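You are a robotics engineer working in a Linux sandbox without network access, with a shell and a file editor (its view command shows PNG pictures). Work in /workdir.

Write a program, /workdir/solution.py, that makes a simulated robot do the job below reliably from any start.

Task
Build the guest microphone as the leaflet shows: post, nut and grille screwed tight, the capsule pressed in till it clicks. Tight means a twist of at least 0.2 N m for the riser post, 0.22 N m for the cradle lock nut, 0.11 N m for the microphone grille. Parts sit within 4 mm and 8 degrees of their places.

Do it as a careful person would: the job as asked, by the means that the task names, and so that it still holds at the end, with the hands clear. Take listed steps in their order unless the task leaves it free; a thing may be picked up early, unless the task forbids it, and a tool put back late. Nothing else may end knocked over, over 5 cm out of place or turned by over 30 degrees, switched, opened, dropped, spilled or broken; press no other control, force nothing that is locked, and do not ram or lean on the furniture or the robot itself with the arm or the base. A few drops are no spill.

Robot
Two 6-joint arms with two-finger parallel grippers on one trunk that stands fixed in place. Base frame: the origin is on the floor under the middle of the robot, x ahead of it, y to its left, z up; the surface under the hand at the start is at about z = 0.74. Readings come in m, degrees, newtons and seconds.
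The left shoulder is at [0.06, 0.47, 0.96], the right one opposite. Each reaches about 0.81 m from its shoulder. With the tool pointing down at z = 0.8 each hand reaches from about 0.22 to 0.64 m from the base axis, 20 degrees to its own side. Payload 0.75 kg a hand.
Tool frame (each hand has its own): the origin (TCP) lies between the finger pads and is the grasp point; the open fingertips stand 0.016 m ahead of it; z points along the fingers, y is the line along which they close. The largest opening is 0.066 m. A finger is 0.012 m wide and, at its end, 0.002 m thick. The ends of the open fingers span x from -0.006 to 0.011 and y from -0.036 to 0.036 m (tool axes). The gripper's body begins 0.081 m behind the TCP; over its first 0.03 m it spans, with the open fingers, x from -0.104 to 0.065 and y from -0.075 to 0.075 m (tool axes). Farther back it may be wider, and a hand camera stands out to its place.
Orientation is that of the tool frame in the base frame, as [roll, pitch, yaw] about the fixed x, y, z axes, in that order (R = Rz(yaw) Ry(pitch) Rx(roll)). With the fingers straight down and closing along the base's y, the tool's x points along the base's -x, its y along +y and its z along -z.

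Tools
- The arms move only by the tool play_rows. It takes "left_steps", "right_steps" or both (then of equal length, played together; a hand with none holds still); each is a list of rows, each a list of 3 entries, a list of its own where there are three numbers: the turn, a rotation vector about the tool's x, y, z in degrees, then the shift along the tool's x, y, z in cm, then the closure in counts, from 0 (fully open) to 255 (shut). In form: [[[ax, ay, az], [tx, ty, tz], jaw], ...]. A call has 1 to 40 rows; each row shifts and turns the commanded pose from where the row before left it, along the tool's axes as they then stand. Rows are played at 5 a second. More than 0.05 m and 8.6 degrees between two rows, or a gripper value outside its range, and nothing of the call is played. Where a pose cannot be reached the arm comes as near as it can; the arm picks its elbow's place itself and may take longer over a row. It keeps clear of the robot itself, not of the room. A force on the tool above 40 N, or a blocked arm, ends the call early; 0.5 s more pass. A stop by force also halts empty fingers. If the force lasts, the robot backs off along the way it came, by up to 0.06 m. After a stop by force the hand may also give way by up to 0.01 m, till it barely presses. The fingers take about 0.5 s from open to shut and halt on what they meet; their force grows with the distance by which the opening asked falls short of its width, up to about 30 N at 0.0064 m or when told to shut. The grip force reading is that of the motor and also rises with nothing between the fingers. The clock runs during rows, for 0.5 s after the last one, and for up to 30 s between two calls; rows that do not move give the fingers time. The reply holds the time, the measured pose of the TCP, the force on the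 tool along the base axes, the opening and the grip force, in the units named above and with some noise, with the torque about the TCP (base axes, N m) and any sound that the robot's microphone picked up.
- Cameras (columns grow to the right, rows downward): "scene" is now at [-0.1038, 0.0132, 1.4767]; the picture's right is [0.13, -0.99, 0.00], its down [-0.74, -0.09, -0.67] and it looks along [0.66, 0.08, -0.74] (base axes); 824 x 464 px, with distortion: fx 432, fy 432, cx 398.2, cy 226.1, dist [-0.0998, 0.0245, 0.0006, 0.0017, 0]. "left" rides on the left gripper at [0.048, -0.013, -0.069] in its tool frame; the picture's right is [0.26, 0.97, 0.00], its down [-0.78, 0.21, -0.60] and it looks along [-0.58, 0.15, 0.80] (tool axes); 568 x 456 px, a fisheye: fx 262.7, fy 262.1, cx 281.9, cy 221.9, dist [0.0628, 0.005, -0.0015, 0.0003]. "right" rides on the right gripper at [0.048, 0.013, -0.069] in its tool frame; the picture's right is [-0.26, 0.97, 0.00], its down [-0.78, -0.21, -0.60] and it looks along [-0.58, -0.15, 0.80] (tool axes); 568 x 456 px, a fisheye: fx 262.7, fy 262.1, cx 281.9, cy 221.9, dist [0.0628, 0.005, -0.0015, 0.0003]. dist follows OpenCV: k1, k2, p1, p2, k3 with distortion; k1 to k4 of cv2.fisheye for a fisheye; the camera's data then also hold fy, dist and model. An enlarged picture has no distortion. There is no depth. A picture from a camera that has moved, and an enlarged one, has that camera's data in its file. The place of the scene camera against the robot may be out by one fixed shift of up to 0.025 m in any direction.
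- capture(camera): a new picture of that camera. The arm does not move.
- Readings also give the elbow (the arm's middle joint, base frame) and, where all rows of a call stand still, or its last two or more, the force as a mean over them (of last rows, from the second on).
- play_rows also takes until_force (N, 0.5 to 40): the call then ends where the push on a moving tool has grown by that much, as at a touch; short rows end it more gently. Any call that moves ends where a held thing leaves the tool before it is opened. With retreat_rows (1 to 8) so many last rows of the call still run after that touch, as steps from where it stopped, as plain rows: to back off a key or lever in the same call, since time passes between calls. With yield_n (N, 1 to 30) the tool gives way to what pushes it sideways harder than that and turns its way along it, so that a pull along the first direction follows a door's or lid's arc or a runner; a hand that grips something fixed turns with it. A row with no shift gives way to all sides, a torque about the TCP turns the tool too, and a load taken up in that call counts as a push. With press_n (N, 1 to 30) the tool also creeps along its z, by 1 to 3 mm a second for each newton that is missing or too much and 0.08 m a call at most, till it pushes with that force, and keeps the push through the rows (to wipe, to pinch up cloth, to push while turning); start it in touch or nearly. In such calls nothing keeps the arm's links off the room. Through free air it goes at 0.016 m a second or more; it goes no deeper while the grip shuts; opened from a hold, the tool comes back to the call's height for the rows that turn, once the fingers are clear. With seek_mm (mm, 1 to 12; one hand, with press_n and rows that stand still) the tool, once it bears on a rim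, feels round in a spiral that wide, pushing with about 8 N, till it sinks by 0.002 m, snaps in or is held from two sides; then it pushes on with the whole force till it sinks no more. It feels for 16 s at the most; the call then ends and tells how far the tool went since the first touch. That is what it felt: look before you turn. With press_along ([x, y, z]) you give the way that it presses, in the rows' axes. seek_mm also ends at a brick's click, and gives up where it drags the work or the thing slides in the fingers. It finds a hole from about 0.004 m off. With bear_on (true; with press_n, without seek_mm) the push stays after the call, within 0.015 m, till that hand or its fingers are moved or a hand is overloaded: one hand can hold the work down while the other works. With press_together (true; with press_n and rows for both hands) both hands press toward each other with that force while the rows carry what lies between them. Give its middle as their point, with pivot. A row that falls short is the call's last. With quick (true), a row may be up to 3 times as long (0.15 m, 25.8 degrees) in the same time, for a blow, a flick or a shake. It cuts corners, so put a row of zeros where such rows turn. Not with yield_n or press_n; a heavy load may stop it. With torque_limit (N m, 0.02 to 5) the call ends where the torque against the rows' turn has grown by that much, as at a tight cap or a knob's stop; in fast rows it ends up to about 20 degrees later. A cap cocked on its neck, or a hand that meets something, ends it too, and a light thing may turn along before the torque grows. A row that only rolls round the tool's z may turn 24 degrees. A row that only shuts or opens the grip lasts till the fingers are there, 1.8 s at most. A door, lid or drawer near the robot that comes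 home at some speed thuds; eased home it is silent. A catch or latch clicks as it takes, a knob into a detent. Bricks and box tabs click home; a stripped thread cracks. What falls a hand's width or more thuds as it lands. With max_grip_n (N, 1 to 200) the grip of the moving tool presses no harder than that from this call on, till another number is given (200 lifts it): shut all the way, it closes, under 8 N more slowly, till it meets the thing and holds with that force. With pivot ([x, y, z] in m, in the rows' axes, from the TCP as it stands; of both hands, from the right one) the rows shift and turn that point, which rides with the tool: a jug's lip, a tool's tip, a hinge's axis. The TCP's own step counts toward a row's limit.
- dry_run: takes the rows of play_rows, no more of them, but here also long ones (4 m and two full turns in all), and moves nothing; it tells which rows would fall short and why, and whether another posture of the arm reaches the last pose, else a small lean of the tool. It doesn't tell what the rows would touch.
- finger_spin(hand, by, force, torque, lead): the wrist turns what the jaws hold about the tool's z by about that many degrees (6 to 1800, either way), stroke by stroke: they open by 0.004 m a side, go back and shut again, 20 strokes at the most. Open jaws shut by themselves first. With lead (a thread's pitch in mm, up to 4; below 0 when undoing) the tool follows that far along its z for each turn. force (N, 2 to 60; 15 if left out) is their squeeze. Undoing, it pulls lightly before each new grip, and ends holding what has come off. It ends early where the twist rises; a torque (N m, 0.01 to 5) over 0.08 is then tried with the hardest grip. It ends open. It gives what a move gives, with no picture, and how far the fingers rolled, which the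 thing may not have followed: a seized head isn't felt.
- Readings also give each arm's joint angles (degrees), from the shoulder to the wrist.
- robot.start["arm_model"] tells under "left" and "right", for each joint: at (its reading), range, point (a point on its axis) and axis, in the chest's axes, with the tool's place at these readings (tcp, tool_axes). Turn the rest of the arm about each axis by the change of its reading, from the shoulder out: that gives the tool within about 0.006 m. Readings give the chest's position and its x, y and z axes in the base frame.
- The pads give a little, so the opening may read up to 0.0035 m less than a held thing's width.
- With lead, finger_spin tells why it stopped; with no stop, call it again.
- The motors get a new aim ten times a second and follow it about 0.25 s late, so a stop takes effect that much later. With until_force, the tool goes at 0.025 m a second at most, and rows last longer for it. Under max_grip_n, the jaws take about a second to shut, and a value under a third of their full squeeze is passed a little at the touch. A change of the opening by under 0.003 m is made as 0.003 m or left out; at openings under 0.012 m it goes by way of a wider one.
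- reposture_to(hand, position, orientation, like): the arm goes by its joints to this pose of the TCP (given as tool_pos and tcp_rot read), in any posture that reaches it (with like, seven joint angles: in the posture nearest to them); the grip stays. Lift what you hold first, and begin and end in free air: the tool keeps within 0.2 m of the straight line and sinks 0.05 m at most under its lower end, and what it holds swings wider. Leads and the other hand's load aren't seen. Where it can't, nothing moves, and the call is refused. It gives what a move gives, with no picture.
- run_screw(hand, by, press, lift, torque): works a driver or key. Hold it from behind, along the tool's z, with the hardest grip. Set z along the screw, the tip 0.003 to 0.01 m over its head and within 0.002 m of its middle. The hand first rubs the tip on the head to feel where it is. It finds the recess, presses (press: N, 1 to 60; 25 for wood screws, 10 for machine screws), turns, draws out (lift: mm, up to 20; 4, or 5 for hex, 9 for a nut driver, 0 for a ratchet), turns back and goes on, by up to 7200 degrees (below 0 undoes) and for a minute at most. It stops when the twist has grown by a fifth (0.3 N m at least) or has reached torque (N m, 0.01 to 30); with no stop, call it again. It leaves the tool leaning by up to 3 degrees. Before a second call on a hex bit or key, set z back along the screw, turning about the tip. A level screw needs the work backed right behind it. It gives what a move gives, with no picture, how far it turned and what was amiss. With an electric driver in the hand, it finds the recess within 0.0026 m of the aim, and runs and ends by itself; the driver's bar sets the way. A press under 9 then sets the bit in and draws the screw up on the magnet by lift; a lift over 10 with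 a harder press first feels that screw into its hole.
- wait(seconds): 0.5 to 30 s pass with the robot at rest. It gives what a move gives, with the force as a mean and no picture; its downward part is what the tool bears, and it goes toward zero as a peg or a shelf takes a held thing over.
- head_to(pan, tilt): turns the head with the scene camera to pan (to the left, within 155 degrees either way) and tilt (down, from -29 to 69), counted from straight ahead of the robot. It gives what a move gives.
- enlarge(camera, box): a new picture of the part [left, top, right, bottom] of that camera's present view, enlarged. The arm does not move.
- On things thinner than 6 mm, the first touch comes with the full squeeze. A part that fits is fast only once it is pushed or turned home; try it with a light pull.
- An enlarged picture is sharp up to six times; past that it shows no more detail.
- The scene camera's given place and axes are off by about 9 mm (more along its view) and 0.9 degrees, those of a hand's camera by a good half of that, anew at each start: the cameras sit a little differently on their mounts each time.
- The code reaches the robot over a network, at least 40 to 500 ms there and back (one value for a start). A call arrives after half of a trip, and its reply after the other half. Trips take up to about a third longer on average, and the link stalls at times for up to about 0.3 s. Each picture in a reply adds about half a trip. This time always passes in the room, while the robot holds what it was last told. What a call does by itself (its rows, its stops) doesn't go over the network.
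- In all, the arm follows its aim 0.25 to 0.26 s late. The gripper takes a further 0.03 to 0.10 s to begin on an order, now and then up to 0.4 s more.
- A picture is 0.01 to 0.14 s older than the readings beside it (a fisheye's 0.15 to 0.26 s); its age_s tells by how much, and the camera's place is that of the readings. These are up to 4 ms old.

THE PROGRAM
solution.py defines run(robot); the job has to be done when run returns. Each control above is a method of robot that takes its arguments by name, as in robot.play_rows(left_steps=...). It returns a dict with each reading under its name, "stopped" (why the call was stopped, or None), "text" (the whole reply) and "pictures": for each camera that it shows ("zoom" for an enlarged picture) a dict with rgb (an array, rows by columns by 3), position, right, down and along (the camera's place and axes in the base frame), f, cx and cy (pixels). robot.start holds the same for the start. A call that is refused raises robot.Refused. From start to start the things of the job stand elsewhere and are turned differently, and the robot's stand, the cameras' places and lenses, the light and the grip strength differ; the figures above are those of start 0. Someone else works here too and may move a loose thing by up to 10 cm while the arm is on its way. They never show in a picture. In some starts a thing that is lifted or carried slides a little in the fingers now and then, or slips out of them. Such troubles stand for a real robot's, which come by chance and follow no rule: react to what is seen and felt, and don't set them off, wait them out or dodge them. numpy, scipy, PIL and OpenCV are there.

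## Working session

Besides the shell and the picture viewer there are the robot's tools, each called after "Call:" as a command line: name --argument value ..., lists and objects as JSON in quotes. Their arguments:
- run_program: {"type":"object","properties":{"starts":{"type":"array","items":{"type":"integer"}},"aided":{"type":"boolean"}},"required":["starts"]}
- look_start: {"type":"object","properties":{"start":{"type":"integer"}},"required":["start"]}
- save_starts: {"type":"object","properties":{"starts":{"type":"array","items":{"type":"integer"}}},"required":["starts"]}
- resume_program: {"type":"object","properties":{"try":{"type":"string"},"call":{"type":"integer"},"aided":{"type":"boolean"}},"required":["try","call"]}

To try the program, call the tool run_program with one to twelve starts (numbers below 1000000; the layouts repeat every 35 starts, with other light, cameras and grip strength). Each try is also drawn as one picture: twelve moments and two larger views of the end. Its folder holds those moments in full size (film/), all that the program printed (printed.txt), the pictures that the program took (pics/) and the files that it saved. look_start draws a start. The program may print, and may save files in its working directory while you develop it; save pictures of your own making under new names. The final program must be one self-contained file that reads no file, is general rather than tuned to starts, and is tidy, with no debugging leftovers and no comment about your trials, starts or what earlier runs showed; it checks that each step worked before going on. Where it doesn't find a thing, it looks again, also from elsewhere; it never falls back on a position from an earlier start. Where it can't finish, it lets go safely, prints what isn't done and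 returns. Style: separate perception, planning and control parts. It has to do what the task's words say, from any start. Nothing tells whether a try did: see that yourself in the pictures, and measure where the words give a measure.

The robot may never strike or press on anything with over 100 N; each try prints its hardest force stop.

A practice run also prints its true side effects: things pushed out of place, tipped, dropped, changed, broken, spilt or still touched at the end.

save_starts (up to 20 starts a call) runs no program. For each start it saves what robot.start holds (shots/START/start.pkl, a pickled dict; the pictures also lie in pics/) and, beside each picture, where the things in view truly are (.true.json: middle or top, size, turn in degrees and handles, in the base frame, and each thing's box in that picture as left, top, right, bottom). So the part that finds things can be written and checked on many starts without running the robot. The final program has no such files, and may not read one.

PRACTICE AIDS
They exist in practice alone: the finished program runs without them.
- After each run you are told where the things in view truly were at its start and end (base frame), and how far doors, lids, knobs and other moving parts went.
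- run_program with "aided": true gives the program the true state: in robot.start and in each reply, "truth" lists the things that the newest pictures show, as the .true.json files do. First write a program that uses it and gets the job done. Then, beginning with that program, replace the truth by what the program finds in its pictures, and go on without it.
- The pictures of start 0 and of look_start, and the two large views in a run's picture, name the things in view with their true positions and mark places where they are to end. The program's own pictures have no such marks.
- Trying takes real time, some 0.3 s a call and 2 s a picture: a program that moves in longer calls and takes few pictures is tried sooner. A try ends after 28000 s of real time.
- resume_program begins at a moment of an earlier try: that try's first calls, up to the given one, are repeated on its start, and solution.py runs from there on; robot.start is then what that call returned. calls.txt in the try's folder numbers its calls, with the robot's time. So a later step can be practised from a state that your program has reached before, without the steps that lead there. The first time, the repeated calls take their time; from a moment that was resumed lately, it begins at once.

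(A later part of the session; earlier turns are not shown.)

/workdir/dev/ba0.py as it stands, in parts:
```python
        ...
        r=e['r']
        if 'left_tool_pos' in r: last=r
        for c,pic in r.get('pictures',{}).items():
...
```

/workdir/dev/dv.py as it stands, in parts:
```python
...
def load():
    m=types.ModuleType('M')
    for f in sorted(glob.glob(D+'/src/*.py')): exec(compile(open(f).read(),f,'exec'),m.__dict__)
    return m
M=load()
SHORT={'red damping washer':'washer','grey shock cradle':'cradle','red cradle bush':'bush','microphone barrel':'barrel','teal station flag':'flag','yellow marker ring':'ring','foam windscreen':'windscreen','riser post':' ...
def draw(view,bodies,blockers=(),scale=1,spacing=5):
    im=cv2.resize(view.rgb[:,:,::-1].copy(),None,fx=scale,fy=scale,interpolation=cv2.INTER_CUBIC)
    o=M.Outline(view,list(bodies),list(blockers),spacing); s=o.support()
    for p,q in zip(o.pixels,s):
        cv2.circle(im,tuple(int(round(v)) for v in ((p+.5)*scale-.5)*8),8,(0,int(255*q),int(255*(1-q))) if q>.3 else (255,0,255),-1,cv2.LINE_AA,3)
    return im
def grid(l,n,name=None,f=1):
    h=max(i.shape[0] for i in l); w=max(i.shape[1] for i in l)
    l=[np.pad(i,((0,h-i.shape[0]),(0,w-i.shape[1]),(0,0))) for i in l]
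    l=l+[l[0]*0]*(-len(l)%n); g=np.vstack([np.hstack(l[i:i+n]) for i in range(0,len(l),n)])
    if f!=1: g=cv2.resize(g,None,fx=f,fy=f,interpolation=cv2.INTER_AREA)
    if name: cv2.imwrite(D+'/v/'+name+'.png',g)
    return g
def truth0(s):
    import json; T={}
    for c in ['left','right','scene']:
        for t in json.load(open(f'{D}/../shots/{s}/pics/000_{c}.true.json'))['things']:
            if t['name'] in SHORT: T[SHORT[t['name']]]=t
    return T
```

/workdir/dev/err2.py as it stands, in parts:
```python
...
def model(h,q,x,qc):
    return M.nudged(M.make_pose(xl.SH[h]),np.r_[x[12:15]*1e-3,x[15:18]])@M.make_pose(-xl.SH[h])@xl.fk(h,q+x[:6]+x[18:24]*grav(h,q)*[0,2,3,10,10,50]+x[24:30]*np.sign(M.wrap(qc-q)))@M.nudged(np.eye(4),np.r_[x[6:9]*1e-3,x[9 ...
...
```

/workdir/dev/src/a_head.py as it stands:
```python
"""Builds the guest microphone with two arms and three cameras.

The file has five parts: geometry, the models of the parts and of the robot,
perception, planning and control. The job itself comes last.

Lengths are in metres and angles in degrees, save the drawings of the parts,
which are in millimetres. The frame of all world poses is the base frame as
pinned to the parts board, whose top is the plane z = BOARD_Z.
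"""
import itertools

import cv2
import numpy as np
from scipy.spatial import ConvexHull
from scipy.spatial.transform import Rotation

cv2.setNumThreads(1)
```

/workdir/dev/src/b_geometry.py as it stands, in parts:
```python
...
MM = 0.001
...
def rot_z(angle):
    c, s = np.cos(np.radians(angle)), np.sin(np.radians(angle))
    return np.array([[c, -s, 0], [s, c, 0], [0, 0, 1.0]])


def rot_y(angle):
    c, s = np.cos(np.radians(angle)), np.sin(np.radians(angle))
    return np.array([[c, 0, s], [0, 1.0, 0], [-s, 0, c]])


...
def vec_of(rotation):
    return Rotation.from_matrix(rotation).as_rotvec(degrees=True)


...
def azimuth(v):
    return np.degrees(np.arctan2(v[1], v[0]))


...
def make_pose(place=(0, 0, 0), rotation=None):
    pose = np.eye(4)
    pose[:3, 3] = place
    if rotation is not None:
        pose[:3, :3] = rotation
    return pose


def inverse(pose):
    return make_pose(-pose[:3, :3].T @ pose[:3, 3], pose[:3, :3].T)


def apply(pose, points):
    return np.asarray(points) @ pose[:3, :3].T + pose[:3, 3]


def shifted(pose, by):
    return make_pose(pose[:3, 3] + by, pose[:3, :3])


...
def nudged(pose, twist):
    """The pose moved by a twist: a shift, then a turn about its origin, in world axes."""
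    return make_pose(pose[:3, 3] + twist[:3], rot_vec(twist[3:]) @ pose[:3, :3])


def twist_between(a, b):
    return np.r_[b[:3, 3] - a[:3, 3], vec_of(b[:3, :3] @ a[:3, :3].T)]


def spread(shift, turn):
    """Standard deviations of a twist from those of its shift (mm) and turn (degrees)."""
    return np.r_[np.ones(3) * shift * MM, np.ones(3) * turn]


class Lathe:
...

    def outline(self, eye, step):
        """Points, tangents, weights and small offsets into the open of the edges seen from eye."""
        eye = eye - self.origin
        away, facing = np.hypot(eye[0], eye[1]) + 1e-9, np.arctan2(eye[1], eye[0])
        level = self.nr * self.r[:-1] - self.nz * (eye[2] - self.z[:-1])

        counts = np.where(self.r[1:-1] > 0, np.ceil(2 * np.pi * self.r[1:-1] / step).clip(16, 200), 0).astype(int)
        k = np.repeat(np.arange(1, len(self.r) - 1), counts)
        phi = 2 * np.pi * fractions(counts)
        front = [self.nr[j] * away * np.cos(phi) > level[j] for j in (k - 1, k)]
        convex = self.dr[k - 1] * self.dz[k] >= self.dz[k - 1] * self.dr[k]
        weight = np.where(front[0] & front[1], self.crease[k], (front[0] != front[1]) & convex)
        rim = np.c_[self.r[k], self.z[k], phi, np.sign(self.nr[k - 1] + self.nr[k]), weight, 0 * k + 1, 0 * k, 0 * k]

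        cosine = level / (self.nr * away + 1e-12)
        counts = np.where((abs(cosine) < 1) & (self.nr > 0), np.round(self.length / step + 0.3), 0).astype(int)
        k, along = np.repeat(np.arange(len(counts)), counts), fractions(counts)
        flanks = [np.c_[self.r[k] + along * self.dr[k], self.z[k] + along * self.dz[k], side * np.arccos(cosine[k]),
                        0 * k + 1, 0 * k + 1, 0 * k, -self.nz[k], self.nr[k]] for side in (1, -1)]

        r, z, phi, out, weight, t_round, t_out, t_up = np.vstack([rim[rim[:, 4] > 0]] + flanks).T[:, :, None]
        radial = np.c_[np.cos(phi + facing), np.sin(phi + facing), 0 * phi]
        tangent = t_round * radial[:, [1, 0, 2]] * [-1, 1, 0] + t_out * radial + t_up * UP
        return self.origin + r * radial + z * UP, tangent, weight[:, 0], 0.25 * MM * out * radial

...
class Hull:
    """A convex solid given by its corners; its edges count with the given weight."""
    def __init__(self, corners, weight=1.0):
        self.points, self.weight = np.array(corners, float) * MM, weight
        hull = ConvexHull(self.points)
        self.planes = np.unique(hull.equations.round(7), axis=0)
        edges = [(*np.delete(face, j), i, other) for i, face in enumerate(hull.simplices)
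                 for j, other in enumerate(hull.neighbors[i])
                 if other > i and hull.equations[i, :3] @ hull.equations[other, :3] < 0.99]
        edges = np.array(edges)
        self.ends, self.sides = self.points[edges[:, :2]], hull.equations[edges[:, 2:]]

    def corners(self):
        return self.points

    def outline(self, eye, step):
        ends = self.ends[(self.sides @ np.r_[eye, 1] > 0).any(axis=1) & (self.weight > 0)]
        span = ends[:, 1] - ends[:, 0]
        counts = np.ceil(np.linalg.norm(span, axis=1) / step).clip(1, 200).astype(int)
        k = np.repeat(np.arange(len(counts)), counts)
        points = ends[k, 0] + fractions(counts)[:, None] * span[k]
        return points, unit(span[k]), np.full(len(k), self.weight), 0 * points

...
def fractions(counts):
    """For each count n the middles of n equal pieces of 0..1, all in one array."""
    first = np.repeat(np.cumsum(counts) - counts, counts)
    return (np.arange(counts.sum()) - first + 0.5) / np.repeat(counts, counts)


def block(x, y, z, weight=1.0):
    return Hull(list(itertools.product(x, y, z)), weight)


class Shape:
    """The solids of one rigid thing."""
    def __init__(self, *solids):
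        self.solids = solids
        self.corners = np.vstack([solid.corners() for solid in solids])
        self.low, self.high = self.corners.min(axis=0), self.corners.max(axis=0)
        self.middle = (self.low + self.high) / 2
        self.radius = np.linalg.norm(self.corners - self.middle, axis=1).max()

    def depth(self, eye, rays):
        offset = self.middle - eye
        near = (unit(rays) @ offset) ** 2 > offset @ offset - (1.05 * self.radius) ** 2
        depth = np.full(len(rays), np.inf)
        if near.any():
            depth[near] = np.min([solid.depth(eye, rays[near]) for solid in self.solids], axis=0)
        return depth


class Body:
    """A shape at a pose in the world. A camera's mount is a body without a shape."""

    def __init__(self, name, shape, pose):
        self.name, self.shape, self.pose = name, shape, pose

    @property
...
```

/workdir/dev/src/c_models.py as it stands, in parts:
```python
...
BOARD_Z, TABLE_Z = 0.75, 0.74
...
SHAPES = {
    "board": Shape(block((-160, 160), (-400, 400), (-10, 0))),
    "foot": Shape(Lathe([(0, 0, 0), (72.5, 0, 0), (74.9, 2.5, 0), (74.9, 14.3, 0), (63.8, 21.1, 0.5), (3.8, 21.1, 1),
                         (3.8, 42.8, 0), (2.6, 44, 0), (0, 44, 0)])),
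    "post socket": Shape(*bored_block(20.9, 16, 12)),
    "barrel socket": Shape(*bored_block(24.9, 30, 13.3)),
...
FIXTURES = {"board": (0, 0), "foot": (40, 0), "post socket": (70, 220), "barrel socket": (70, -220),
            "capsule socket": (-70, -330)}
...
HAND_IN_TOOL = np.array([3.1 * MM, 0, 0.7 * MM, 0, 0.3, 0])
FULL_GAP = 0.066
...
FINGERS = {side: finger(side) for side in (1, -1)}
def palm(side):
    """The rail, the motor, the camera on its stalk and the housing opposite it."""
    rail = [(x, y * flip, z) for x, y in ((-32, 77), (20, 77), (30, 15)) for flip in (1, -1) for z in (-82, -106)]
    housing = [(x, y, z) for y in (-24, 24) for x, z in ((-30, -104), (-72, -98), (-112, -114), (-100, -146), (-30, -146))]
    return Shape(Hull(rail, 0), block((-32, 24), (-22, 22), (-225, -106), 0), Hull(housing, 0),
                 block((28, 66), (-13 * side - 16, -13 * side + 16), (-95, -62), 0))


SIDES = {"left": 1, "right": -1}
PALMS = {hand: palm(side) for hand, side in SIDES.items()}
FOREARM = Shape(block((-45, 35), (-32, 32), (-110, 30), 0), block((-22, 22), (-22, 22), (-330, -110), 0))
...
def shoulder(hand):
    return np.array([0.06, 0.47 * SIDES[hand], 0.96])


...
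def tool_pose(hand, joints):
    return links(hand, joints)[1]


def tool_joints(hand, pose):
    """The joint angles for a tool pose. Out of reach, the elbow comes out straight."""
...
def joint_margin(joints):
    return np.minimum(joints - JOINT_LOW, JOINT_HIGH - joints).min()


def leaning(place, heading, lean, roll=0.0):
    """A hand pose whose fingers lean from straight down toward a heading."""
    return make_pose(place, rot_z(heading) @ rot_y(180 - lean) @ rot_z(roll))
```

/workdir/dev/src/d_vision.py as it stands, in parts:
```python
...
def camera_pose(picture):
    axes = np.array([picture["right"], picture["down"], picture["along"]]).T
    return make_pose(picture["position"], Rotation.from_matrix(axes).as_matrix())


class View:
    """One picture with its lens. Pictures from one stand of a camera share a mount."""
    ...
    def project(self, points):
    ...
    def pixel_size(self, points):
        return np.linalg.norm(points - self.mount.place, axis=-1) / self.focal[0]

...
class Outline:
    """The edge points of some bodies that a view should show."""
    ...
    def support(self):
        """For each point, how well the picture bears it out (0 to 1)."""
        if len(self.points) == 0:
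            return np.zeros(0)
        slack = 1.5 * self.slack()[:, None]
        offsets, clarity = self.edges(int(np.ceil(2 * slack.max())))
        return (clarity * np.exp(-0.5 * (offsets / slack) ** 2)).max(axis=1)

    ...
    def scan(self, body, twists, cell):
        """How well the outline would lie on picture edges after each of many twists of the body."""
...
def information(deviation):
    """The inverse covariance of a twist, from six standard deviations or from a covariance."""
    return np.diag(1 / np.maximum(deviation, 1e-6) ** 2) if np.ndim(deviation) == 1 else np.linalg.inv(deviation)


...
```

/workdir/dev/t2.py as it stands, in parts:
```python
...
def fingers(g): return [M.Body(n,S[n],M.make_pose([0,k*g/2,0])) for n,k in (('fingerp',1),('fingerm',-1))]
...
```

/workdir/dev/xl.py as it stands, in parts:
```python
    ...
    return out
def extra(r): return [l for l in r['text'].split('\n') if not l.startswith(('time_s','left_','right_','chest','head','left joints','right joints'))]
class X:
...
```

View /workdir/dev/v/a.png

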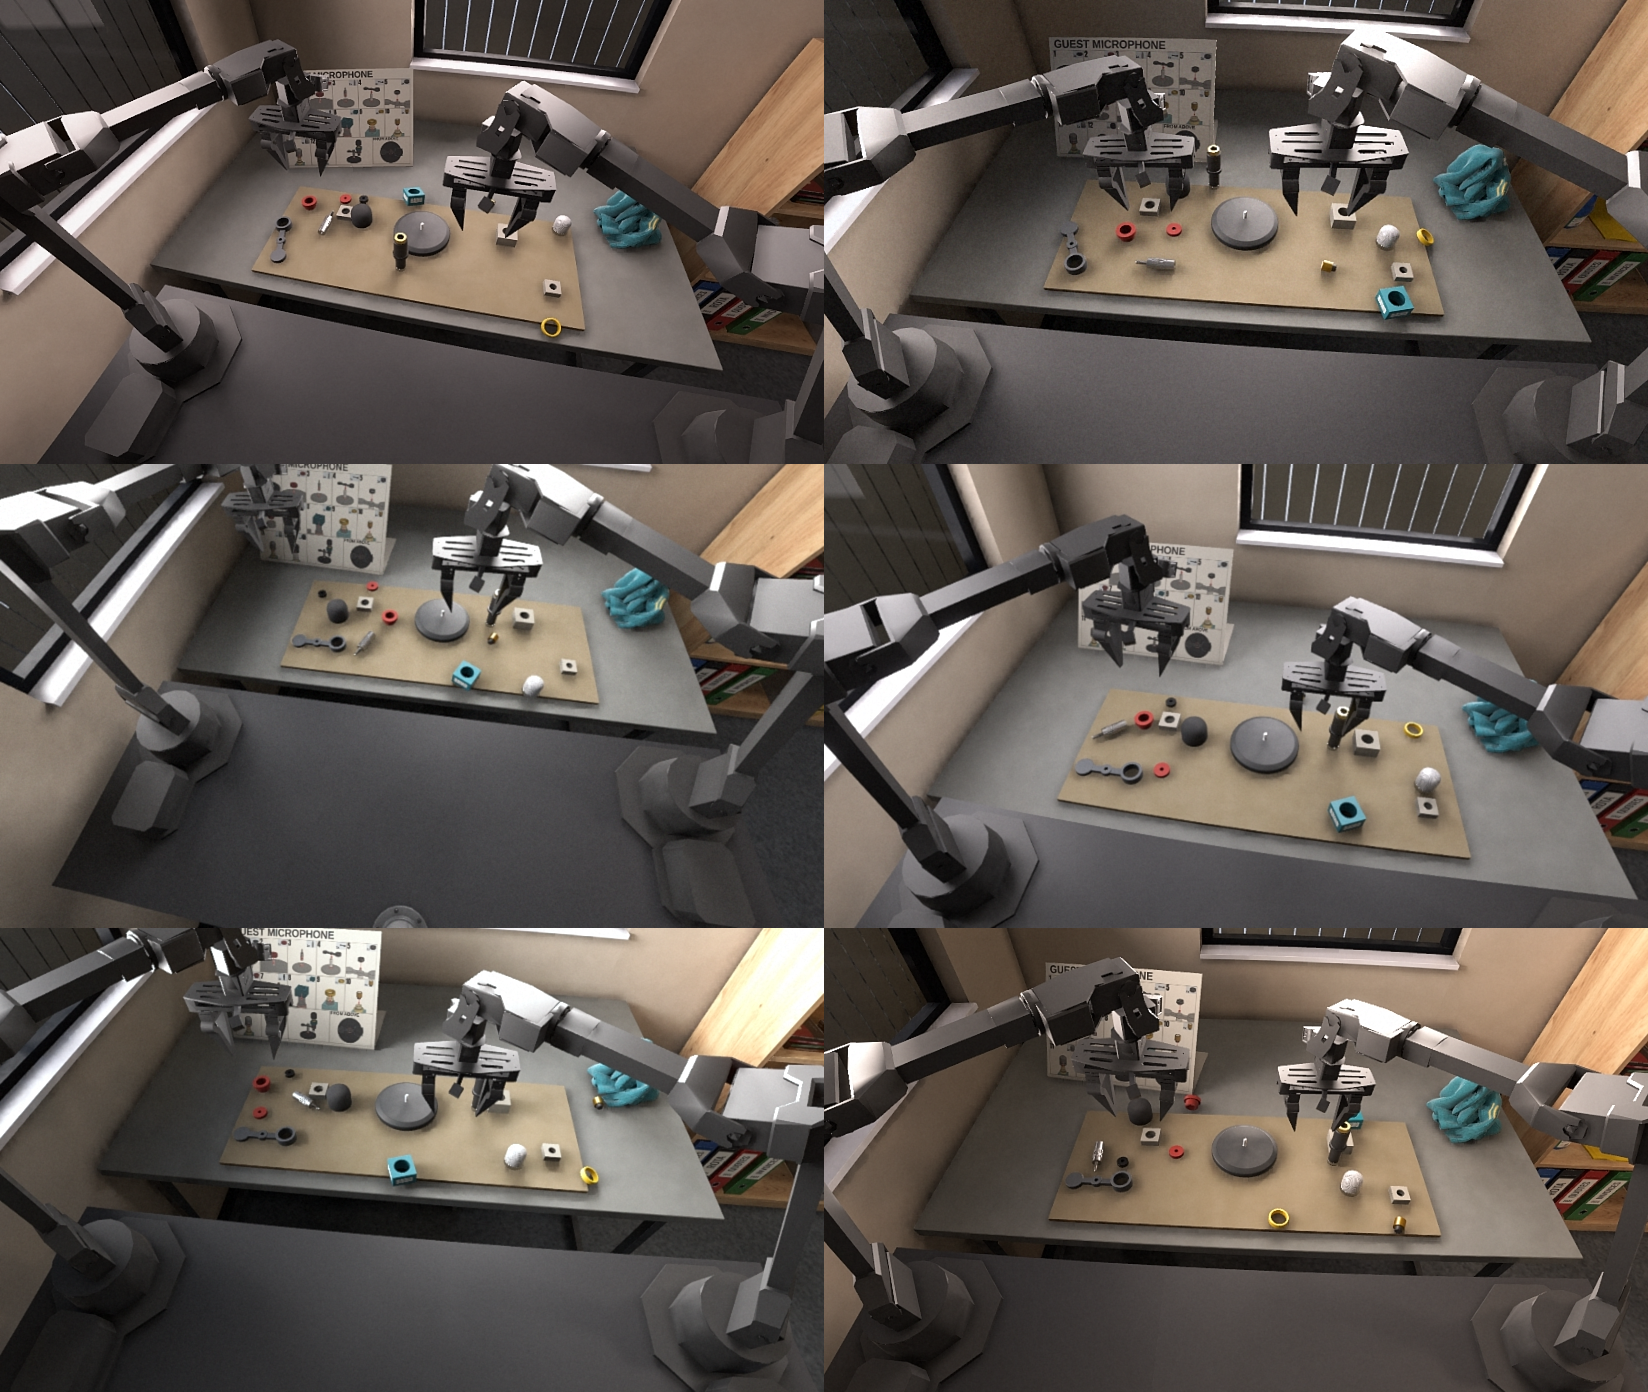

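```bash
cd /workdir/dev; export OPENBLAS_NUM_THREADS=1; python - <<'E'
import re
s=open('src/b_geometry.py').read()
s=s.replace('''    def outline(self, eye, step):
        """Points, tangents''','''    def surface(self, step):
        counts = np.ceil(self.length / step).astype(int)
        k, along = np.repeat(np.arange(len(counts)), counts), fractions(counts)
        along -= 0.5 / counts[k]
        r, z = self.r[k] + along * self.dr[k], self.z[k] + along * self.dz[k]
        counts = np.ceil(2 * np.pi * r / step + 0.1).astype(int)
        r, z, phi = np.repeat(r, counts), np.repeat(z, counts), 2 * np.pi * fractions(counts)
        return np.c_[r * np.cos(phi), r * np.sin(phi), z] + self.origin

    def outline(self, eye, step):
        """Points, tangents''')
s=s.replace('''        self.planes = np.unique(hull.equations.round(7), axis=0)
''','''        self.planes, self.faces = np.unique(hull.equations.round(7), axis=0), self.points[hull.simplices]
''')
s=s.replace('''        return self.points

''','''        return self.points

    def surface(self, step):
        count = int(np.ceil(np.ptp(self.points, axis=0).max() / step))
        shares = [(i, j, count - i - j) for i in range(count + 1) for j in range(count + 1 - i)]
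        points = (np.array(shares) @ self.faces).reshape(-1, 3) / count
        return points[np.unique(np.round(points / step * 1.5), axis=0, return_index=True)[1]]

''')
s=s.replace('''        self.radius = np.linalg.norm(self.corners - self.middle, axis=1).max()
''','''        self.radius = np.linalg.norm(self.corners - self.middle, axis=1).max()

    @cached_property
    def cloud(self):
        return np.vstack([solid.surface(max(4 * MM, self.radius / 14)) for solid in self.solids])

    @cached_property
    def planes(self):
        """The faces of convex solids that enclose the shape, and where those of each solid begin."""
        hulls = [solid if isinstance(solid, Hull) else Hull(solid.corners(8) * 1.04 / MM) for solid in self.solids]
        return np.vstack([hull.planes for hull in hulls]), np.cumsum([0] + [len(hull.planes) for hull in hulls[:-1]])

    def distance(self, points):
        """A lower bound of each point's distance from the shape, below zero inside it."""
        planes, firsts = self.planes
        return np.maximum.reduceat(points @ planes[:, :3].T + planes[:, 3], firsts, axis=1).min(axis=1)
''')
open('src/b_geometry.py','w').write(s)
s=open('src/a_head.py').read()
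s=s.replace("import itertools\n","import itertools\nfrom functools import cached_property\n")
open('src/a_head.py','w').write(s)
s=open('src/c_models.py').read()
s=s.replace('''    housing = [(x, y, z) for y in (-24, 24) for x, z in ((-30, -104), (-72, -98), (-112, -114), (-100, -146), (-30, -146))]
    return Shape(Hull(rail, 0), block((-32, 24), (-22, 22), (-225, -106), 0), Hull(housing, 0),
                 block((28, 66), (-13 * side - 16, -13 * side + 16), (-95, -62), 0))
''','''    housing = [(x, y, z) for y in (-24, 24)
               for x, z in ((-30, -108), (-74, -100), (-116, -116), (-106, -148), (-30, -146))]
    camera = [(x, y - 13 * side, z) for y in (-12, 12) for x, z in ((25, -92), (36, -76), (52, -63), (65, -78), (54, -92))]
    return Shape(Hull(rail, 0), block((-32, 24), (-22, 22), (-225, -106), 0), Hull(housing, 0), Hull(camera, 0))
''')
s+='''

def finger_bodies(pose, gap):
    return [Body("finger", shape, pose @ make_pose([0, side * gap / 2, 0])) for side, shape in FINGERS.items()]


class World:
    """What stands where. The fixtures and the parts that are built in count as firm."""

    def __init__(self, board_place):
        self.bodies = {name: Body(name, SHAPES[name], make_pose(board_place + np.r_[at, 0] * MM))
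                       for name, at in FIXTURES.items()}
        self.built = []

    def __getitem__(self, name):
        return self.bodies[name]

    def put(self, name, pose):
        self.bodies.setdefault(name, Body(name, SHAPES[name], pose)).pose = pose
        return self.bodies[name]

    def others(self, *names):
        return [body for name, body in self.bodies.items() if name not in names]

    def firm(self):
        return [body for name, body in self.bodies.items() if name in FIXTURES or name in self.built]

    def loose(self):
        return [body for name, body in self.bodies.items() if name not in FIXTURES and name not in self.built]

    def ground(self, points, margin=0.0):
        """The height of the board or the table under each point."""
        board = self["board"]
        inside = (abs(points[..., :2] - board.place[:2]) < board.shape.high[:2] + margin).all(axis=-1)
        return np.where(inside, BOARD_Z, TABLE_Z)
'''
open('src/c_models.py','w').write(s)
E
cat > src/e_calibration.py <<'E'


def search(views, bodies, blockers, body, deviation, tries=5):
    """Finds one of the bodies, or the mount, anywhere within a wide spread. Returns the quality of the fit."""
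    root = np.linalg.cholesky(np.linalg.inv(information(deviation)))
    draws = np.random.default_rng(0).normal(size=(6000, 6)) @ root.T
    prior, view, found = body.pose, views[0], []
    outline = Outline(view, bodies, blockers, 10)
    if len(outline.points) < 5:
        return 0.0
    flow = outline.flow(body).reshape(-1, 6)
    metric = 2 * flow.T @ flow / len(flow)
    cell = int(np.clip(np.sqrt(np.trace(root.T @ metric @ root)) / 6, 2, 8))
    scores = outline.scan(body, 1.4 * draws, cell)
    while len(found) < tries and scores.max() > 0:
        twist = 1.4 * draws[scores.argmax()]
        apart = 1.4 * draws - twist
        scores[((apart @ metric) * apart).sum(axis=1) < (3 * cell) ** 2] = 0
        body.pose = nudged(prior, twist)
        near = Outline(view, bodies, blockers, 10)
        body.pose = nudged(body.pose, 0.3 * draws[near.scan(body, 0.3 * draws[:2000], max(2, cell // 2)).argmax()])
        reach = 2 * cell * np.median(view.pixel_size(outline.points))
        for share in (1, 0.4):
            fit(views, bodies, blockers, {body: deviation}, share * reach, 7, {body: prior})
        found.append((quality(views, bodies, blockers), body.pose))
    best, body.pose = max(found, key=lambda entry: entry[0], default=(0.0, prior))
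    return best


def quality(views, bodies, blockers):
    outlines = [Outline(view, bodies, blockers, 5) for view in views]
    return sum(o.support() @ o.weights for o in outlines) / (sum(o.weights.sum() for o in outlines) + 3)


# =============================================================================
# Perception: where a hand truly is
# =============================================================================

class Calibration:
    """How a hand truly lies against its readings, learnt from where its camera finds itself.

    The errors are the zeros of the six joints, a twist of the arm's base and a
    twist of the hand on the wrist.
    """

    SPREAD = np.r_[np.full(6, 2.0), spread(15, 0.6), spread(1.5, 0.4)]
    NOISE = np.diag(spread(0.3, 0.08) ** 2)

    def __init__(self, hand):
        self.hand, self.sightings = hand, []
        self.camera = np.eye(4)
        self.covariance = np.diag(self.SPREAD ** 2)
        self.adopt(np.zeros(18))

    def adopt(self, errors):
        self.errors = errors
        self.base = nudged(make_pose(shoulder(self.hand)), errors[6:12]) @ make_pose(-shoulder(self.hand))
        self.wrist = nudged(np.eye(4), HAND_IN_TOOL + errors[12:])

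    def links(self, joints):
        forearm, tool = links(self.hand, joints + self.errors[:6])
        return self.base @ forearm, self.base @ tool @ self.wrist

    def pose(self, joints):
        return self.links(joints)[1]

    def joints(self, pose):
        return tool_joints(self.hand, inverse(self.base) @ pose @ inverse(self.wrist)) - self.errors[:6]

    def slope(self, joints):
        """How the camera's pose changes with each error."""
        errors, before, columns = self.errors, self.pose(joints) @ self.camera, []
        for change in np.diag(0.01 * self.SPREAD):
            self.adopt(errors + change)
            columns.append(twist_between(before, self.pose(joints) @ self.camera) / change.sum())
        self.adopt(errors)
        return np.array(columns).T

    def doubt(self, joints):
        """The covariance of the camera's pose."""
        slope = self.slope(joints)
        return slope @ self.covariance @ slope.T + self.NOISE

    def learn(self, joints, camera, covariance):
        """Takes in one more sighting. Recent ones count the most, and those far off the rest hardly."""
        self.sightings.append((joints, camera, np.linalg.inv(covariance + self.NOISE), self.slope(joints)))
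        del self.sightings[8:-24]
        for round_ in range(4):
            normal = np.diag(self.SPREAD ** -2)
            pull = -normal @ self.errors
            for age, (joints, camera, certainty, slope) in enumerate(reversed(self.sightings)):
                miss = twist_between(self.pose(joints) @ self.camera, camera)
                weight = certainty / (1 + age / 3) / (1 + (round_ > 1) * miss @ certainty @ miss / 30)
                normal, pull = normal + slope.T @ weight @ slope, pull + slope.T @ weight @ miss
            self.adopt(self.errors + np.linalg.solve(normal, pull))
        self.covariance = np.linalg.inv(normal)
E
cat > src/k_arm.py <<'E'


# =============================================================================
# Control: one arm
# =============================================================================

class Trouble(Exception):
    """A step has not worked."""


class Arm:
    """Moves a hand to true poses, against the friction and the sag of its joints.

    A joint comes to rest short of its aim by a slowly changing bias, plus its
    play on the side that it last came from.
    """

    PLAY = np.array([0.08, 0.6, 0.18, 0.08, 0.1, 0.08])
    REVERSAL = np.array([0.05, 0.12, 0.08, 0.2, 0.12, 0.2])

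    def __init__(self, robot, hand):
        self.robot, self.hand, self.model = robot, hand, Calibration(hand)
        self.read(robot.start)
        self.aim, self.bias, self.side = self.joints.copy(), np.zeros(6), np.zeros(6)
        self.jaw, self.held, self.in_hand = 0, None, None

    def read(self, reply):
        rotation = Rotation.from_euler("xyz", reply[self.hand + "_tcp_rot"], degrees=True).as_matrix()
        self.tool = make_pose(reply[self.hand + "_tool_pos"], rotation)
        self.joints = tool_joints(self.hand, self.tool)
        self.gap, self.squeeze = reply[self.hand + "_finger_gap"], reply[self.hand + "_finger_force"]
        self.force, self.moment = np.array(reply[self.hand + "_ft_force"]), np.array(reply[self.hand + "_moment"])

    @property
    def pose(self):
        return self.model.pose(self.joints)

    def play(self, aims, rest=1, **options):
        """Plays one row for each aim of the joints, then some rows at rest."""
        aims = [*aims, *[aims[-1] if len(aims) else self.aim] * rest]
        rows, last = [], self.aim
        for aim in aims:
            count = int(np.ceil(self.stride(last, aim) / 1.1 + 1e-6))
            for share in np.arange(count):
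                before, after = (last + (aim - last) * (share + k) / count for k in (0, 1))
                step = inverse(tool_pose(self.hand, before)) @ tool_pose(self.hand, after)
                rows.append(([vec_of(step[:3, :3]).tolist(), (100 * step[:3, 3]).tolist(), self.jaw], after))
            last = aim
        for first in range(0, len(rows), 40):
            steps, reached = zip(*rows[first:first + 40])
            reply = self.robot.play_rows(**{self.hand + "_steps": list(steps)}, **options)
            self.read(reply)
            self.aim = reached[-1]
            if reply["stopped"] or "out of reach" in reply["text"]:
                self.aim, self.bias, self.side = self.joints.copy(), np.zeros(6), np.zeros(6)
                raise Trouble(f"the {self.hand} arm was stopped: {reply['stopped'] or 'out of reach'}")
        return reply

    def stride(self, before, after):
        """The size of a step of the joints, in rows at full speed."""
        twist = twist_between(tool_pose(self.hand, before), tool_pose(self.hand, after))
        return max(np.linalg.norm(twist[:3]) / 0.04, np.linalg.norm(twist[3:]) / 7.5, abs(after - before).max() / 12)

    def follow(self, path, speed=1.0, learn=1.0, rest=1, push=0.0, **options):
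        """Goes along a path of joint angles, easing in and out.

        learn is the share of the miss at the end that is put down to bias. push
        is added to the aims, for pressing on something.
        """
        path = np.array([self.joints, *path])
        path = np.vstack([np.linspace(a, b, int(abs(b - a).max() / 5) + 2)[:-1] for a, b in zip(path, path[1:])]
                         + [path[-1]])
        along = np.cumsum([0] + [self.stride(a, b) + 1e-9 for a, b in zip(path, path[1:])])
        count = int(np.ceil(along[-1] / speed + 1))
        ramp = np.minimum(np.minimum(np.arange(count), np.arange(count)[::-1]) + 1, 2.5)
        marks = np.cumsum(ramp) / ramp.sum() * along[-1]
        aims, last = [], self.joints
        for joints in np.array([np.interp(marks, along, column) for column in path.T]).T:
            self.side = np.clip(self.side + (joints - last) / self.REVERSAL, -1, 1)
            aims.append(joints + self.bias + self.PLAY * self.side + push)
            last = joints
        reply = self.play(aims, rest, **options)
        self.bias = self.bias + learn * (path[-1] - self.joints)
        return reply

    def line(self, start, end):
        """The joint angles along a straight move of the hand."""
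        twist = twist_between(start, end)
        count = int(max(np.linalg.norm(twist[:3]) / 0.01, np.linalg.norm(twist[3:]) / 3)) + 1
        return [self.model.joints(nudged(start, twist * (k + 1) / count)) for k in range(count)]

    def glide(self, pose, speed=0.4, **options):
        return self.follow(self.line(self.pose, pose), speed, **options)

    def miss(self, pose, point=(0, 0, 0)):
        """How far a point of the hand lies off from where the pose has it: sideways, and in height."""
        off = apply(self.pose, point) - apply(pose, point)
        return np.hypot(off[0], off[1]), off[2]

    def settle(self, pose, sideways=0.5 * MM, height=1.0 * MM, point=(0, 0, 0), tries=8):
        """Corrects the hand till it stands at the pose. Tells whether it does."""
        for _ in range(tries):
            off, above = self.miss(pose, point)
            if off < sideways and abs(above) < height:
                return True
            self.glide(pose, learn=0.8)
        return False

    def open(self, gap=FULL_GAP, rest=3):
        self.jaw = int(np.clip(255 * (1 - gap / FULL_GAP), 0, 255))
        if rest:
            self.play([], rest)

    def shut(self, force=200):
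        self.jaw = 255
        self.play([], 5, max_grip_n=force)

    def bodies(self):
        """The hand and the forearm, as they stand."""
        forearm, pose = self.model.links(self.joints)
        return [*finger_bodies(pose, self.gap), Body("palm", PALMS[self.hand], pose), Body("forearm", FOREARM, forearm)]
E
cat > src/h_paths.py <<'E'


# =============================================================================
# Planning: clearance and paths
# =============================================================================

class Room:
    """The obstacles of one arm, as clouds of points."""

    def __init__(self, world, arm, bodies):
        self.world, self.arm = world, arm
        bodies = [body for body in bodies if body.name != "board"]
        self.clouds = [apply(body.pose, body.shape.cloud) for body in bodies]
        self.clouds = [cloud[cloud[:, 2] > min(BOARD_Z, cloud[:, 2].max()) - MM] for cloud in self.clouds]
        self.middles = np.array([body.middle for body in bodies])
        self.radii = np.array([body.shape.radius for body in bodies])

    def gap_to(self, shape, pose, enough):
        """The clearance of a shape from the things, the surfaces and the bounds of the work space."""
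        corners = apply(pose, shape.corners)
        x, y, z = (corners - self.world["board"].place).T
        plate = np.maximum(corners[:, 0] - 0.19, corners[:, 2] - 0.87)
        clutter = np.maximum(np.maximum(y + 0.50, 0.02 - x), z - 0.08)
        least = min(enough, (corners[:, 2] - self.world.ground(corners, 8 * MM)).min() + 1.5 * MM,
                    0.61 - y.max(), 0.27 - x.max(), plate.min(), clutter.min())
        local = inverse(pose)
        near = np.flatnonzero(shape.distance(apply(local, self.middles)) - self.radii < least)
        if len(near):
            least = min(least, shape.distance(apply(local, np.vstack([self.clouds[k] for k in near]))).min())
        return least

    def clearance(self, joints, gap, enough=0.03, load=None):
        """The least clearance of the arm, counting the bulky links as larger than they are."""
        forearm, pose = self.arm.model.links(joints)
        least = self.gap_to(PALMS[self.arm.hand], pose, enough + 4 * MM) - 4 * MM
        pieces = [(body.shape, body.pose, 0) for body in finger_bodies(pose, gap)] + [(FOREARM, forearm, 10 * MM)]
        if load is not None:
            pieces.append((load.shape, pose @ load.pose, 0))
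        for shape, at, extra in pieces:
            if least > 0:
                least = self.gap_to(shape, at, least + extra) - extra
        return least

    def route(self, start, end, gap, load=None):
        """A path in the joints from start to end, over whatever stands between."""
        wanted = 0.03
        ends = [max(self.clearance(joints, gap, wanted, load), 0) for joints in (start, end)]
        options = []
        for first, last in sorted(itertools.product((0, 5, 10, 16, 24, 34), repeat=2), key=sum):
            path = [start, start - [0, first, 0, 0, 0, 0], end - [0, last, 0, 0, 0, 0], end]
            worst = 0.0
            for joints in densely(path):
                place = self.arm.model.pose(joints)[:3, 3]
                need = min(wanted, *(0.8 * free + 0.3 * np.linalg.norm(place - self.arm.model.pose(at)[:3, 3])
                                     for free, at in zip(ends, (start, end))))
                worst = min(worst, self.clearance(joints, gap, need, load) - need)
                if worst < -wanted:
                    break
            if worst > -0.5 * MM:
                return path[1:]
            options.append((worst, path[1:]))
        worst, path = max(options, key=lambda option: option[0])
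        if worst < -0.6 * wanted:
            raise Trouble(f"the {self.arm.hand} arm finds no clear way")
        return path


def densely(path):
    weights = np.array([1, 1, 1, 0.4, 0.5, 0.3])
    for a, b in zip(path, path[1:]):
        yield from np.linspace(a, b, int(abs((b - a) * weights).max() / 2) + 2)[1:]
E
cat > src/g_sight.py <<'E'


# =============================================================================
# Perception: the cameras
# =============================================================================

class Sight:
    """Takes pictures and keeps the world, the cameras' stands and the arms' calibrations true to them."""

    def __init__(self, robot, arms):
        self.robot, self.arms = robot, arms
        self.world = self.head = self.overview = None
        self.lenses = {hand: robot.start["pictures"][hand] for hand in arms}

    def blockers(self):
        return self.world.others("board") + [body for arm in self.arms.values() for body in arm.bodies()]

    def find_board(self):
        """Pins the world to the board, and finds the true stand of the scene camera in it."""
        picture = self.robot.capture(camera="scene")["pictures"]["scene"]
        read = camera_pose(picture)
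        self.head = Body("scene camera", None, read)
        self.overview = View(picture, self.head)
        middle = np.array([0.46, 0.03, BOARD_Z])
        self.world = World(middle)
        best = search([self.overview], self.world.firm(), [], self.head, spread([45, 45, 12], 0.7), 8)
        shift = (read[:3, 3] - self.head.place) * [1, 1, 0]
        self.world, self.head.pose = World(middle + shift), shifted(self.head.pose, shift)
        return best

    def enlarged(self, camera, whole, point, radius):
        """An enlarged view of a ball about a point."""
        aspect = whole.size / whole.size.min() if camera == "scene" else np.ones(2)
        half = np.clip(radius / whole.pixel_size(point), whole.size.min() / 12, whole.size.min() / 2.2) * aspect
        middle = np.clip(whole.project(point), half, whole.size - half)
        box = np.r_[middle - half, middle + half].round().astype(int).tolist()
        return View(self.robot.enlarge(camera=camera, box=box)["pictures"]["zoom"], whole.mount)

    def from_head(self, point, radius):
        return self.enlarged("scene", self.overview, point, radius)

    def from_hand(self, arm, point=None, radius=None):
        """The whole picture of a hand's camera, or the enlargement of a ball about a point."""
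        mount = Body(arm.hand + " camera", None, arm.pose @ arm.model.camera)
        if point is not None:
            return self.enlarged(arm.hand, View(self.lenses[arm.hand], mount), point, radius)
        return View(self.robot.capture(camera=arm.hand)["pictures"][arm.hand], mount)

    def find_camera(self, arm):
        """Measures where a camera sits on its hand, from the edges of the open fingers."""
        picture = self.robot.capture(camera=arm.hand)["pictures"][arm.hand]
        nominal = inverse(nudged(np.eye(4), HAND_IN_TOOL)) @ inverse(arm.tool) @ camera_pose(picture)
        whole = View(picture, Body("camera", None, nominal))
        views = [whole, self.enlarged(arm.hand, whole, np.array([0, 0, -0.005]), 0.05)]
        best = search(views, finger_bodies(np.eye(4), arm.gap), [], whole.mount, spread(4, 0.4))
        arm.model.camera = whole.mount.pose
        return best

    def locate(self, arm, view):
        """Finds from a picture where the arm's camera stands, and learns from it. Returns the quality."""
        landmarks = [body for body in self.world.bodies.values() if body is not arm.held]
        doubt, expected = 4 * arm.model.doubt(arm.joints), view.mount.pose
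        blockers = self.riders(arm, view.mount)
        reach = np.sqrt(doubt[:3, :3].trace() + doubt[3:, 3:].trace() * np.radians(0.2) ** 2)
        if reach > 6 * MM:
            search([view], landmarks, blockers, view.mount, doubt / 3)
        covariance = fit([view], landmarks, blockers, {view.mount: doubt}, np.clip(reach, 2 * MM, 4 * MM),
                         priors={view.mount: expected})
        best = quality([view], landmarks, blockers)
        if best > 0.35:
            arm.model.learn(arm.joints, view.mount.pose, covariance)
        return best

    def riders(self, arm, mount):
        """What hides things from a hand's camera; its own fingers and their load ride with it."""
        own = arm.bodies()[:2] + ([arm.held] if arm.held else [])
        other = [body for each in self.arms.values() if each is not arm for body in each.bodies()]
        return [Rider(body, mount) for body in own] + other


class Rider(Body):
    """A copy of a body that moves with another one."""

    def __init__(self, body, carrier):
        self.name, self.shape, self.carrier = body.name, body.shape, carrier
        self.offset = inverse(carrier.pose) @ body.pose

    @property
    def pose(self):
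        return self.carrier.pose @ self.offset
E
python - <<'E'
s=open('/workdir/dev/src/b_geometry.py').read()
s=s.replace("return np.r_[np.ones(3) * shift * MM, np.ones(3) * turn]","return np.r_[np.ones(3) * shift * MM, np.ones(3) * turn]")
open('/workdir/dev/src/b_geometry.py','w').write(s)
E
cat > t6.py <<'E'
from dv import *
import time
np.set_printoptions(precision=3,suppress=True,linewidth=200)
print({n:(len(s.cloud),len(s.planes[0])) for n,s in M.SHAPES.items()})
for run in sorted(glob.glob('../runs/00[56]*')):
    L=pickle.load(open(run+'/log.pkl','rb'))
    class R:
        start=L[0]['r']|{'pictures':{'left':0,'right':0}}
        def capture(s,camera): return L[3]['r']
    t=time.time(); S=M.Sight(R(),{}); q=S.find_board(); print(run,q,S.world['board'].place,truth0(int(run.split('start')[1]))['board']['centre'],time.time()-t)
E
python t6.py
```

```text
{'board': (459, 6), 'foot': (1622, 34), 'post socket': (567, 16), 'barrel socket': (977, 16), 'capsule socket': (421, 16), 'washer': (270, 26), 'post': (414, 34), 'cradle': (777, 74), 'nut': (198, 18), 'bush': (568, 34), 'barrel': (893, 42), 'flag': (1046, 16), 'ring': (320, 26), 'capsule': (228, 34), 'grille': (667, 41), 'windscreen': (1223, 41)}
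../runs/005_start1 0.813584034275995 [ 0.453 -0.012  0.75 ] [0.465, -0.015, 0.76] 0.7391176223754883
../runs/005_start19 0.8501588557285843 [ 0.485 -0.011  0.75 ] [0.465, -0.015, 0.76] 0.6834967136383057
../runs/005_start4 0.7138944201445153 [0.427 0.034 0.75 ] [0.415, 0.035, 0.76] 0.6669507026672363
../runs/006_start1 0.7921232964764873 [ 0.453 -0.012  0.75 ] [0.465, -0.015, 0.76] 0.6562106609344482
../runs/006_start18 0.7866674891915402 [0.442 0.035 0.75 ] [0.465, 0.035, 0.76] 0.7010254859924316
../runs/006_start2 0.7938859604273969 [0.41  0.054 0.75 ] [0.415, 0.035, 0.76] 0.7217459678649902
```

```bash
cd /workdir/dev; export OPENBLAS_NUM_THREADS=1; head -5 ../runs/008_start2/calls.txt | cut -c1-200; cat >> src/c_models.py <<'E'


class Grip:
    """Where the fingers may take a part: on the line through x (mm) along its axis, at some heights (mm).

    headings are the ways that the hand may face about that line; None stands for all of them.
    """

    def __init__(self, width, heights, x=0, headings=None):
        self.width, self.heights, self.x, self.headings = width * MM, np.array(heights) * MM, x * MM, headings
        self.opening = min(self.width + 11 * MM, FULL_GAP)


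GRIPS = {
    "washer": [Grip(33.7, (6, 8.5))],
    "post": [Grip(22, (38, 46, 30))],
    "cradle": [Grip(23.7, (7, 9.5), 0, (0, 180, 15, -15, 165, -165))],
    "nut": [Grip(25.4, (10, 12))],
    "bush": [Grip(42.8, (21.5,))],
    "barrel": [Grip(31.7, (88, 98, 76))],
    "flag": [Grip(49.8, (18, 25), 0, (0, 90, 180, 270))],
    "ring": [Grip(39.8, (7, 9.5))],
    "capsule": [Grip(22.8, (21, 24))],
    "grille": [Grip(41, (22, 30))],
    "windscreen": [Grip(57.8, (24, 31))],
}
GRIP_POINT = np.array([0, 0, 10 * MM])
E
cat > src/i_grasps.py <<'E'


# =============================================================================
# Planning: grasps
# =============================================================================

HOVER = 0.035


class Grasp:
    """One way to hold a part, with the pose of the hand in the part's frame."""

    def __init__(self, grip, height, lean, heading):
        self.grip, self.height, self.lean, self.heading = grip, height, lean, heading
        self.pose = leaning([grip.x, 0, height], heading, lean) @ make_pose(-GRIP_POINT)


def grasp_cost(room, grasp, pose, rise):
    """How awkward it is to come down from rise above to hold a part at a pose; None if it cannot be done."""
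    hand = pose @ grasp.pose
    if hand[2, 2] > -0.15 or abs(hand[2, 1]) > 0.55:
        return None
    stops = []
    for share in (0, 1, 0.4):
        stops.append(room.arm.model.joints(shifted(hand, share * rise * UP)))
        if joint_margin(stops[-1]) < 2 or abs(stops[-1] - stops[0]).max() > 60:
            return None
    clearance = 0.015
    for joints in stops:
        clearance = room.clearance(joints, grasp.grip.opening, clearance)
        if clearance < 2.5 * MM:
            return None
    margin = min(joint_margin(joints) for joints in stops)
    return 4 * MM / clearance + 6 / (margin + 2) + 4 * hand[2, 1] ** 2


def grasps_at(room, name, pose, rise, leans=range(-135, 136, 10)):
    """For each kind of grasp of a part at a pose, the cheapest one that can be made, with its cost."""
    best = {}
    for grip in GRIPS[name]:
        for (rank, height), lean in itertools.product(enumerate(grip.heights), leans):
            for heading in grip.headings or range(0, 360, 12):
                grasp = Grasp(grip, height, lean, heading)
                cost = grasp_cost(room, grasp, pose, rise)
                kind = (grip, height, lean)
                if cost is not None and cost + 0.1 * rank < best.get(kind, (np.inf,))[0]:
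                    best[kind] = cost + 0.1 * rank, grasp
    return best
E
cat > hx.py <<'E'
"""dev harness: logging proxy, checkpoints, truth stub"""
import sys,os,glob,pickle,time,io,numpy as np,cv2,traceback
os.environ['OPENBLAS_NUM_THREADS']='1'
import dv
from dv import M,SHORT,draw,grid
sys.modules['M']=M
np.set_printoptions(precision=2,suppress=True,linewidth=220)
F=None
def p(*a):
    global F
    if F is None: F=open('dbg.txt','w')
    print(*a,file=F,flush=True)
def extra(r): return [l for l in r['text'].split('\n') if l and not l.startswith(('time_s','left_','right_','chest','head pan','left joints','right joints','truth'))]
class Proxy:
    def __init__(s,robot): s.robot=robot; s.start=robot.start; s.Refused=robot.Refused; s.n=0; s.last=robot.start; s.truth={}; s.note(robot.start); s.log=[]
    def note(s,r):
        for t in r.get('truth') or []:
            if t['name'] in SHORT: s.truth[SHORT[t['name']]]=t
        if 'time_s' in r: s.last=r
    def __getattr__(s,n):
        def f(**k):
            r=getattr(s.robot,n)(**k); s.n+=1; s.note(r); s.r=r
            if n not in('capture','enlarge') and extra(r): p('   #',s.n,n,extra(r))
            return r
        return f
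class Pk(pickle.Pickler):
    def persistent_id(s,o):
        if isinstance(o,Proxy): return ('robot',)
        if isinstance(o,M.Shape):
            for n,v in M.SHAPES.items():
                if v is o: return ('shape',n)
        if isinstance(o,M.Grip):
            for n,v in M.GRIPS.items():
                if o in v: return ('grip',n,v.index(o))
def checkpoint(R,state,label):
    r=R.wait(seconds=0.5)
    with open(f'ck_{R.n}_{r["time_s"]:.1f}.pkl','wb') as f: Pk(f).dump((R.n,r['left_tool_pos'],r['right_tool_pos'],state))
    p('== checkpoint',label,'call',R.n,'t',r['time_s']); print('ck',label,R.n)
def restore(R):
    t=R.start['time_s']
    if t<1: return None
    class U(pickle.Unpickler):
        def persistent_load(s,i): return R if i[0]=='robot' else M.SHAPES[i[1]] if i[0]=='shape' else M.GRIPS[i[1]][min(i[2],len(M.GRIPS[i[1]])-1)]
    c=[]
    for f in glob.glob('/workdir/runs/*/ck_*.pkl'):
        if abs(float(f[:-4].split('_')[-1])-t)<30:
            n,l,r,state=U(open(f,'rb')).load(); d=np.linalg.norm(np.r_[l,r]-np.r_[R.start['left_tool_pos'],R.start['right_tool_pos']])
            c.append((d*1e3+abs(float(f[:-4].split('_')[-1])-t),f,n,state))
    d,f,R.n,state=min(c,key=lambda c:c[0]); p('restored',f,d); return state
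K=[0]
def shot(name,views,bodies,blockers=(),scale=1):
    K[0]+=1; cv2.imwrite(f'o{K[0]:03d}_{name}.jpg',grid([draw(v,bodies,blockers,scale) for v in views],3),[1,88])
def mm(v): return np.round(np.asarray(v)*1e3,1)
def tw(a,b): return M.twist_between(a,b)*[1e3,1e3,1e3,1,1,1]
def truth_parts(R,S):
    """dev stub for the survey"""
    W=S.world; T=R.truth; off=(W['board'].place-np.array(R.board))*[1,1,0]
    for n,t in T.items():
        if n in M.FIXTURES: continue
        Rz=M.rot_z(t['yaw']); W.put(n,M.make_pose(np.array(t['centre'])+off-Rz@M.SHAPES[n].middle,Rz))
    for b in W.loose():
        t=T[b.name]; c=np.array(t['centre'])+off; v=S.from_head(c,.07); res=[]
        for yaw in range(0,360,20) if t['tilt']>0 else [t['yaw']]:
            Rr=M.rot_z(yaw)@M.rot_y(t['tilt']); b.pose=M.make_pose(c-Rr@b.shape.middle,Rr)
            M.fit([v],[b],W.others(b.name,'board'),{b:M.spread([2,2,.2],[10,10,10] if t['tilt'] else [.1,.1,2])},.004); res.append((M.quality([v],[b],W.others(b.name,'board')),b.pose))
        q,b.pose=max(res,key=lambda r:r[0]); p(b.name,round(q,2),mm(b.middle-c))
E
cat > ../solution.py <<'E'
import sys; sys.path.insert(0,'/workdir/dev')
from hx import *
globals().update({k:v for k,v in M.__dict__.items() if not k.startswith('__')})
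def travel(S,arm,pose):
    other=[b for a in S.arms.values() if a is not arm for b in a.bodies()]
    room=Room(S.world,arm,[b for b in S.world.bodies.values() if b is not arm.held]+other)
    t=time.time(); path=room.route(arm.joints,arm.model.joints(pose),arm.gap); t=time.time()-t
    arm.follow(path,rest=2); p('travel',arm.hand,path[-1].round(0),'plan',round(t,2),'miss',tw(pose,arm.pose),'bias',arm.bias)
def run(robot):
    R=Proxy(robot); R.board=R.truth['board']['centre']
    arms={h:Arm(R,h) for h in SIDES}; S=Sight(R,arms)
    for h,a in arms.items(): a.follow([a.model.joints(leaning([.30,.42*SIDES[h],1.07],0,0))])
    R.head_to(pan=0,tilt=50); R.wait(seconds=.5)
    p('board',S.find_board()); W=S.world
    vs=[S.from_head(W['board'].place+[0,y,0],.16) for y in (-.22,.2)]
    fit(vs+[S.overview],W.firm(),[],{S.head:spread(10,1)},.003)
    truth_parts(R,S)
    B=W['board'].place
    for h,a in arms.items():
        s=SIDES[h]
        for i,(pos,da,lean,roll) in enumerate((([.40,.20,.95],0,0,0),([.47,.10,.94],0,30,0),([.38,.26,.94],0,0,70),([.45,.08,.95],-30,40,0),([.50,.18,.95],30,35,0),([.42,.16,.95],0,10,-60))):
            pos=np.array(pos)*[1,s,1]
            travel(S,a,leaning(pos,azimuth(pos-shoulder(h))+da*s,lean,roll))
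            if i==0: p('camera',S.find_camera(a),mm(a.model.camera[:3,3]))
            v=S.from_hand(a); e=v.mount.pose; t=time.time(); q=S.locate(a,v); p('locate',round(q,2),tw(e,v.mount.pose),'res',tw(a.pose@a.model.camera,v.mount.pose),round(time.time()-t,1))
            shot('cal',[v],list(W.bodies.values()),S.riders(a,v.mount))
        p(a.model.errors*np.r_[[1]*6,1e3,1e3,1e3,1,1,1,1e3,1e3,1e3,1,1,1])
        for pos,lean in (([.5,.02,.93],45),([.40,.25,.93],10)):
            pos=np.array(pos)*[1,s,1]; T=leaning(pos,azimuth(pos-shoulder(h)),lean); travel(S,a,shifted(T,[0,0,.035]))
            for d in ([0,0,0],[.002,-.001,0],[0,.0005,-.003],[0,0,-.006],[0,0,.004]):
                out=[]
                for k in range(5 if d[2]>=0 else 2):
                    a.glide(shifted(T,d),learn=.8); out.append(mm(a.pose[:3,3]-T[:3,3]-d))
                p('fine',d,*out)
        travel(S,a,leaning([.30,.42*s,1.07],0,0))
    checkpoint(R,S,'calibrated')
E
python -c "import hx"
```

```text
1 4.0 s play_rows
2 5.3 s head_to
3 7.7 s play_rows
4 8.9 s play_rows
5 9.0 s capture
```

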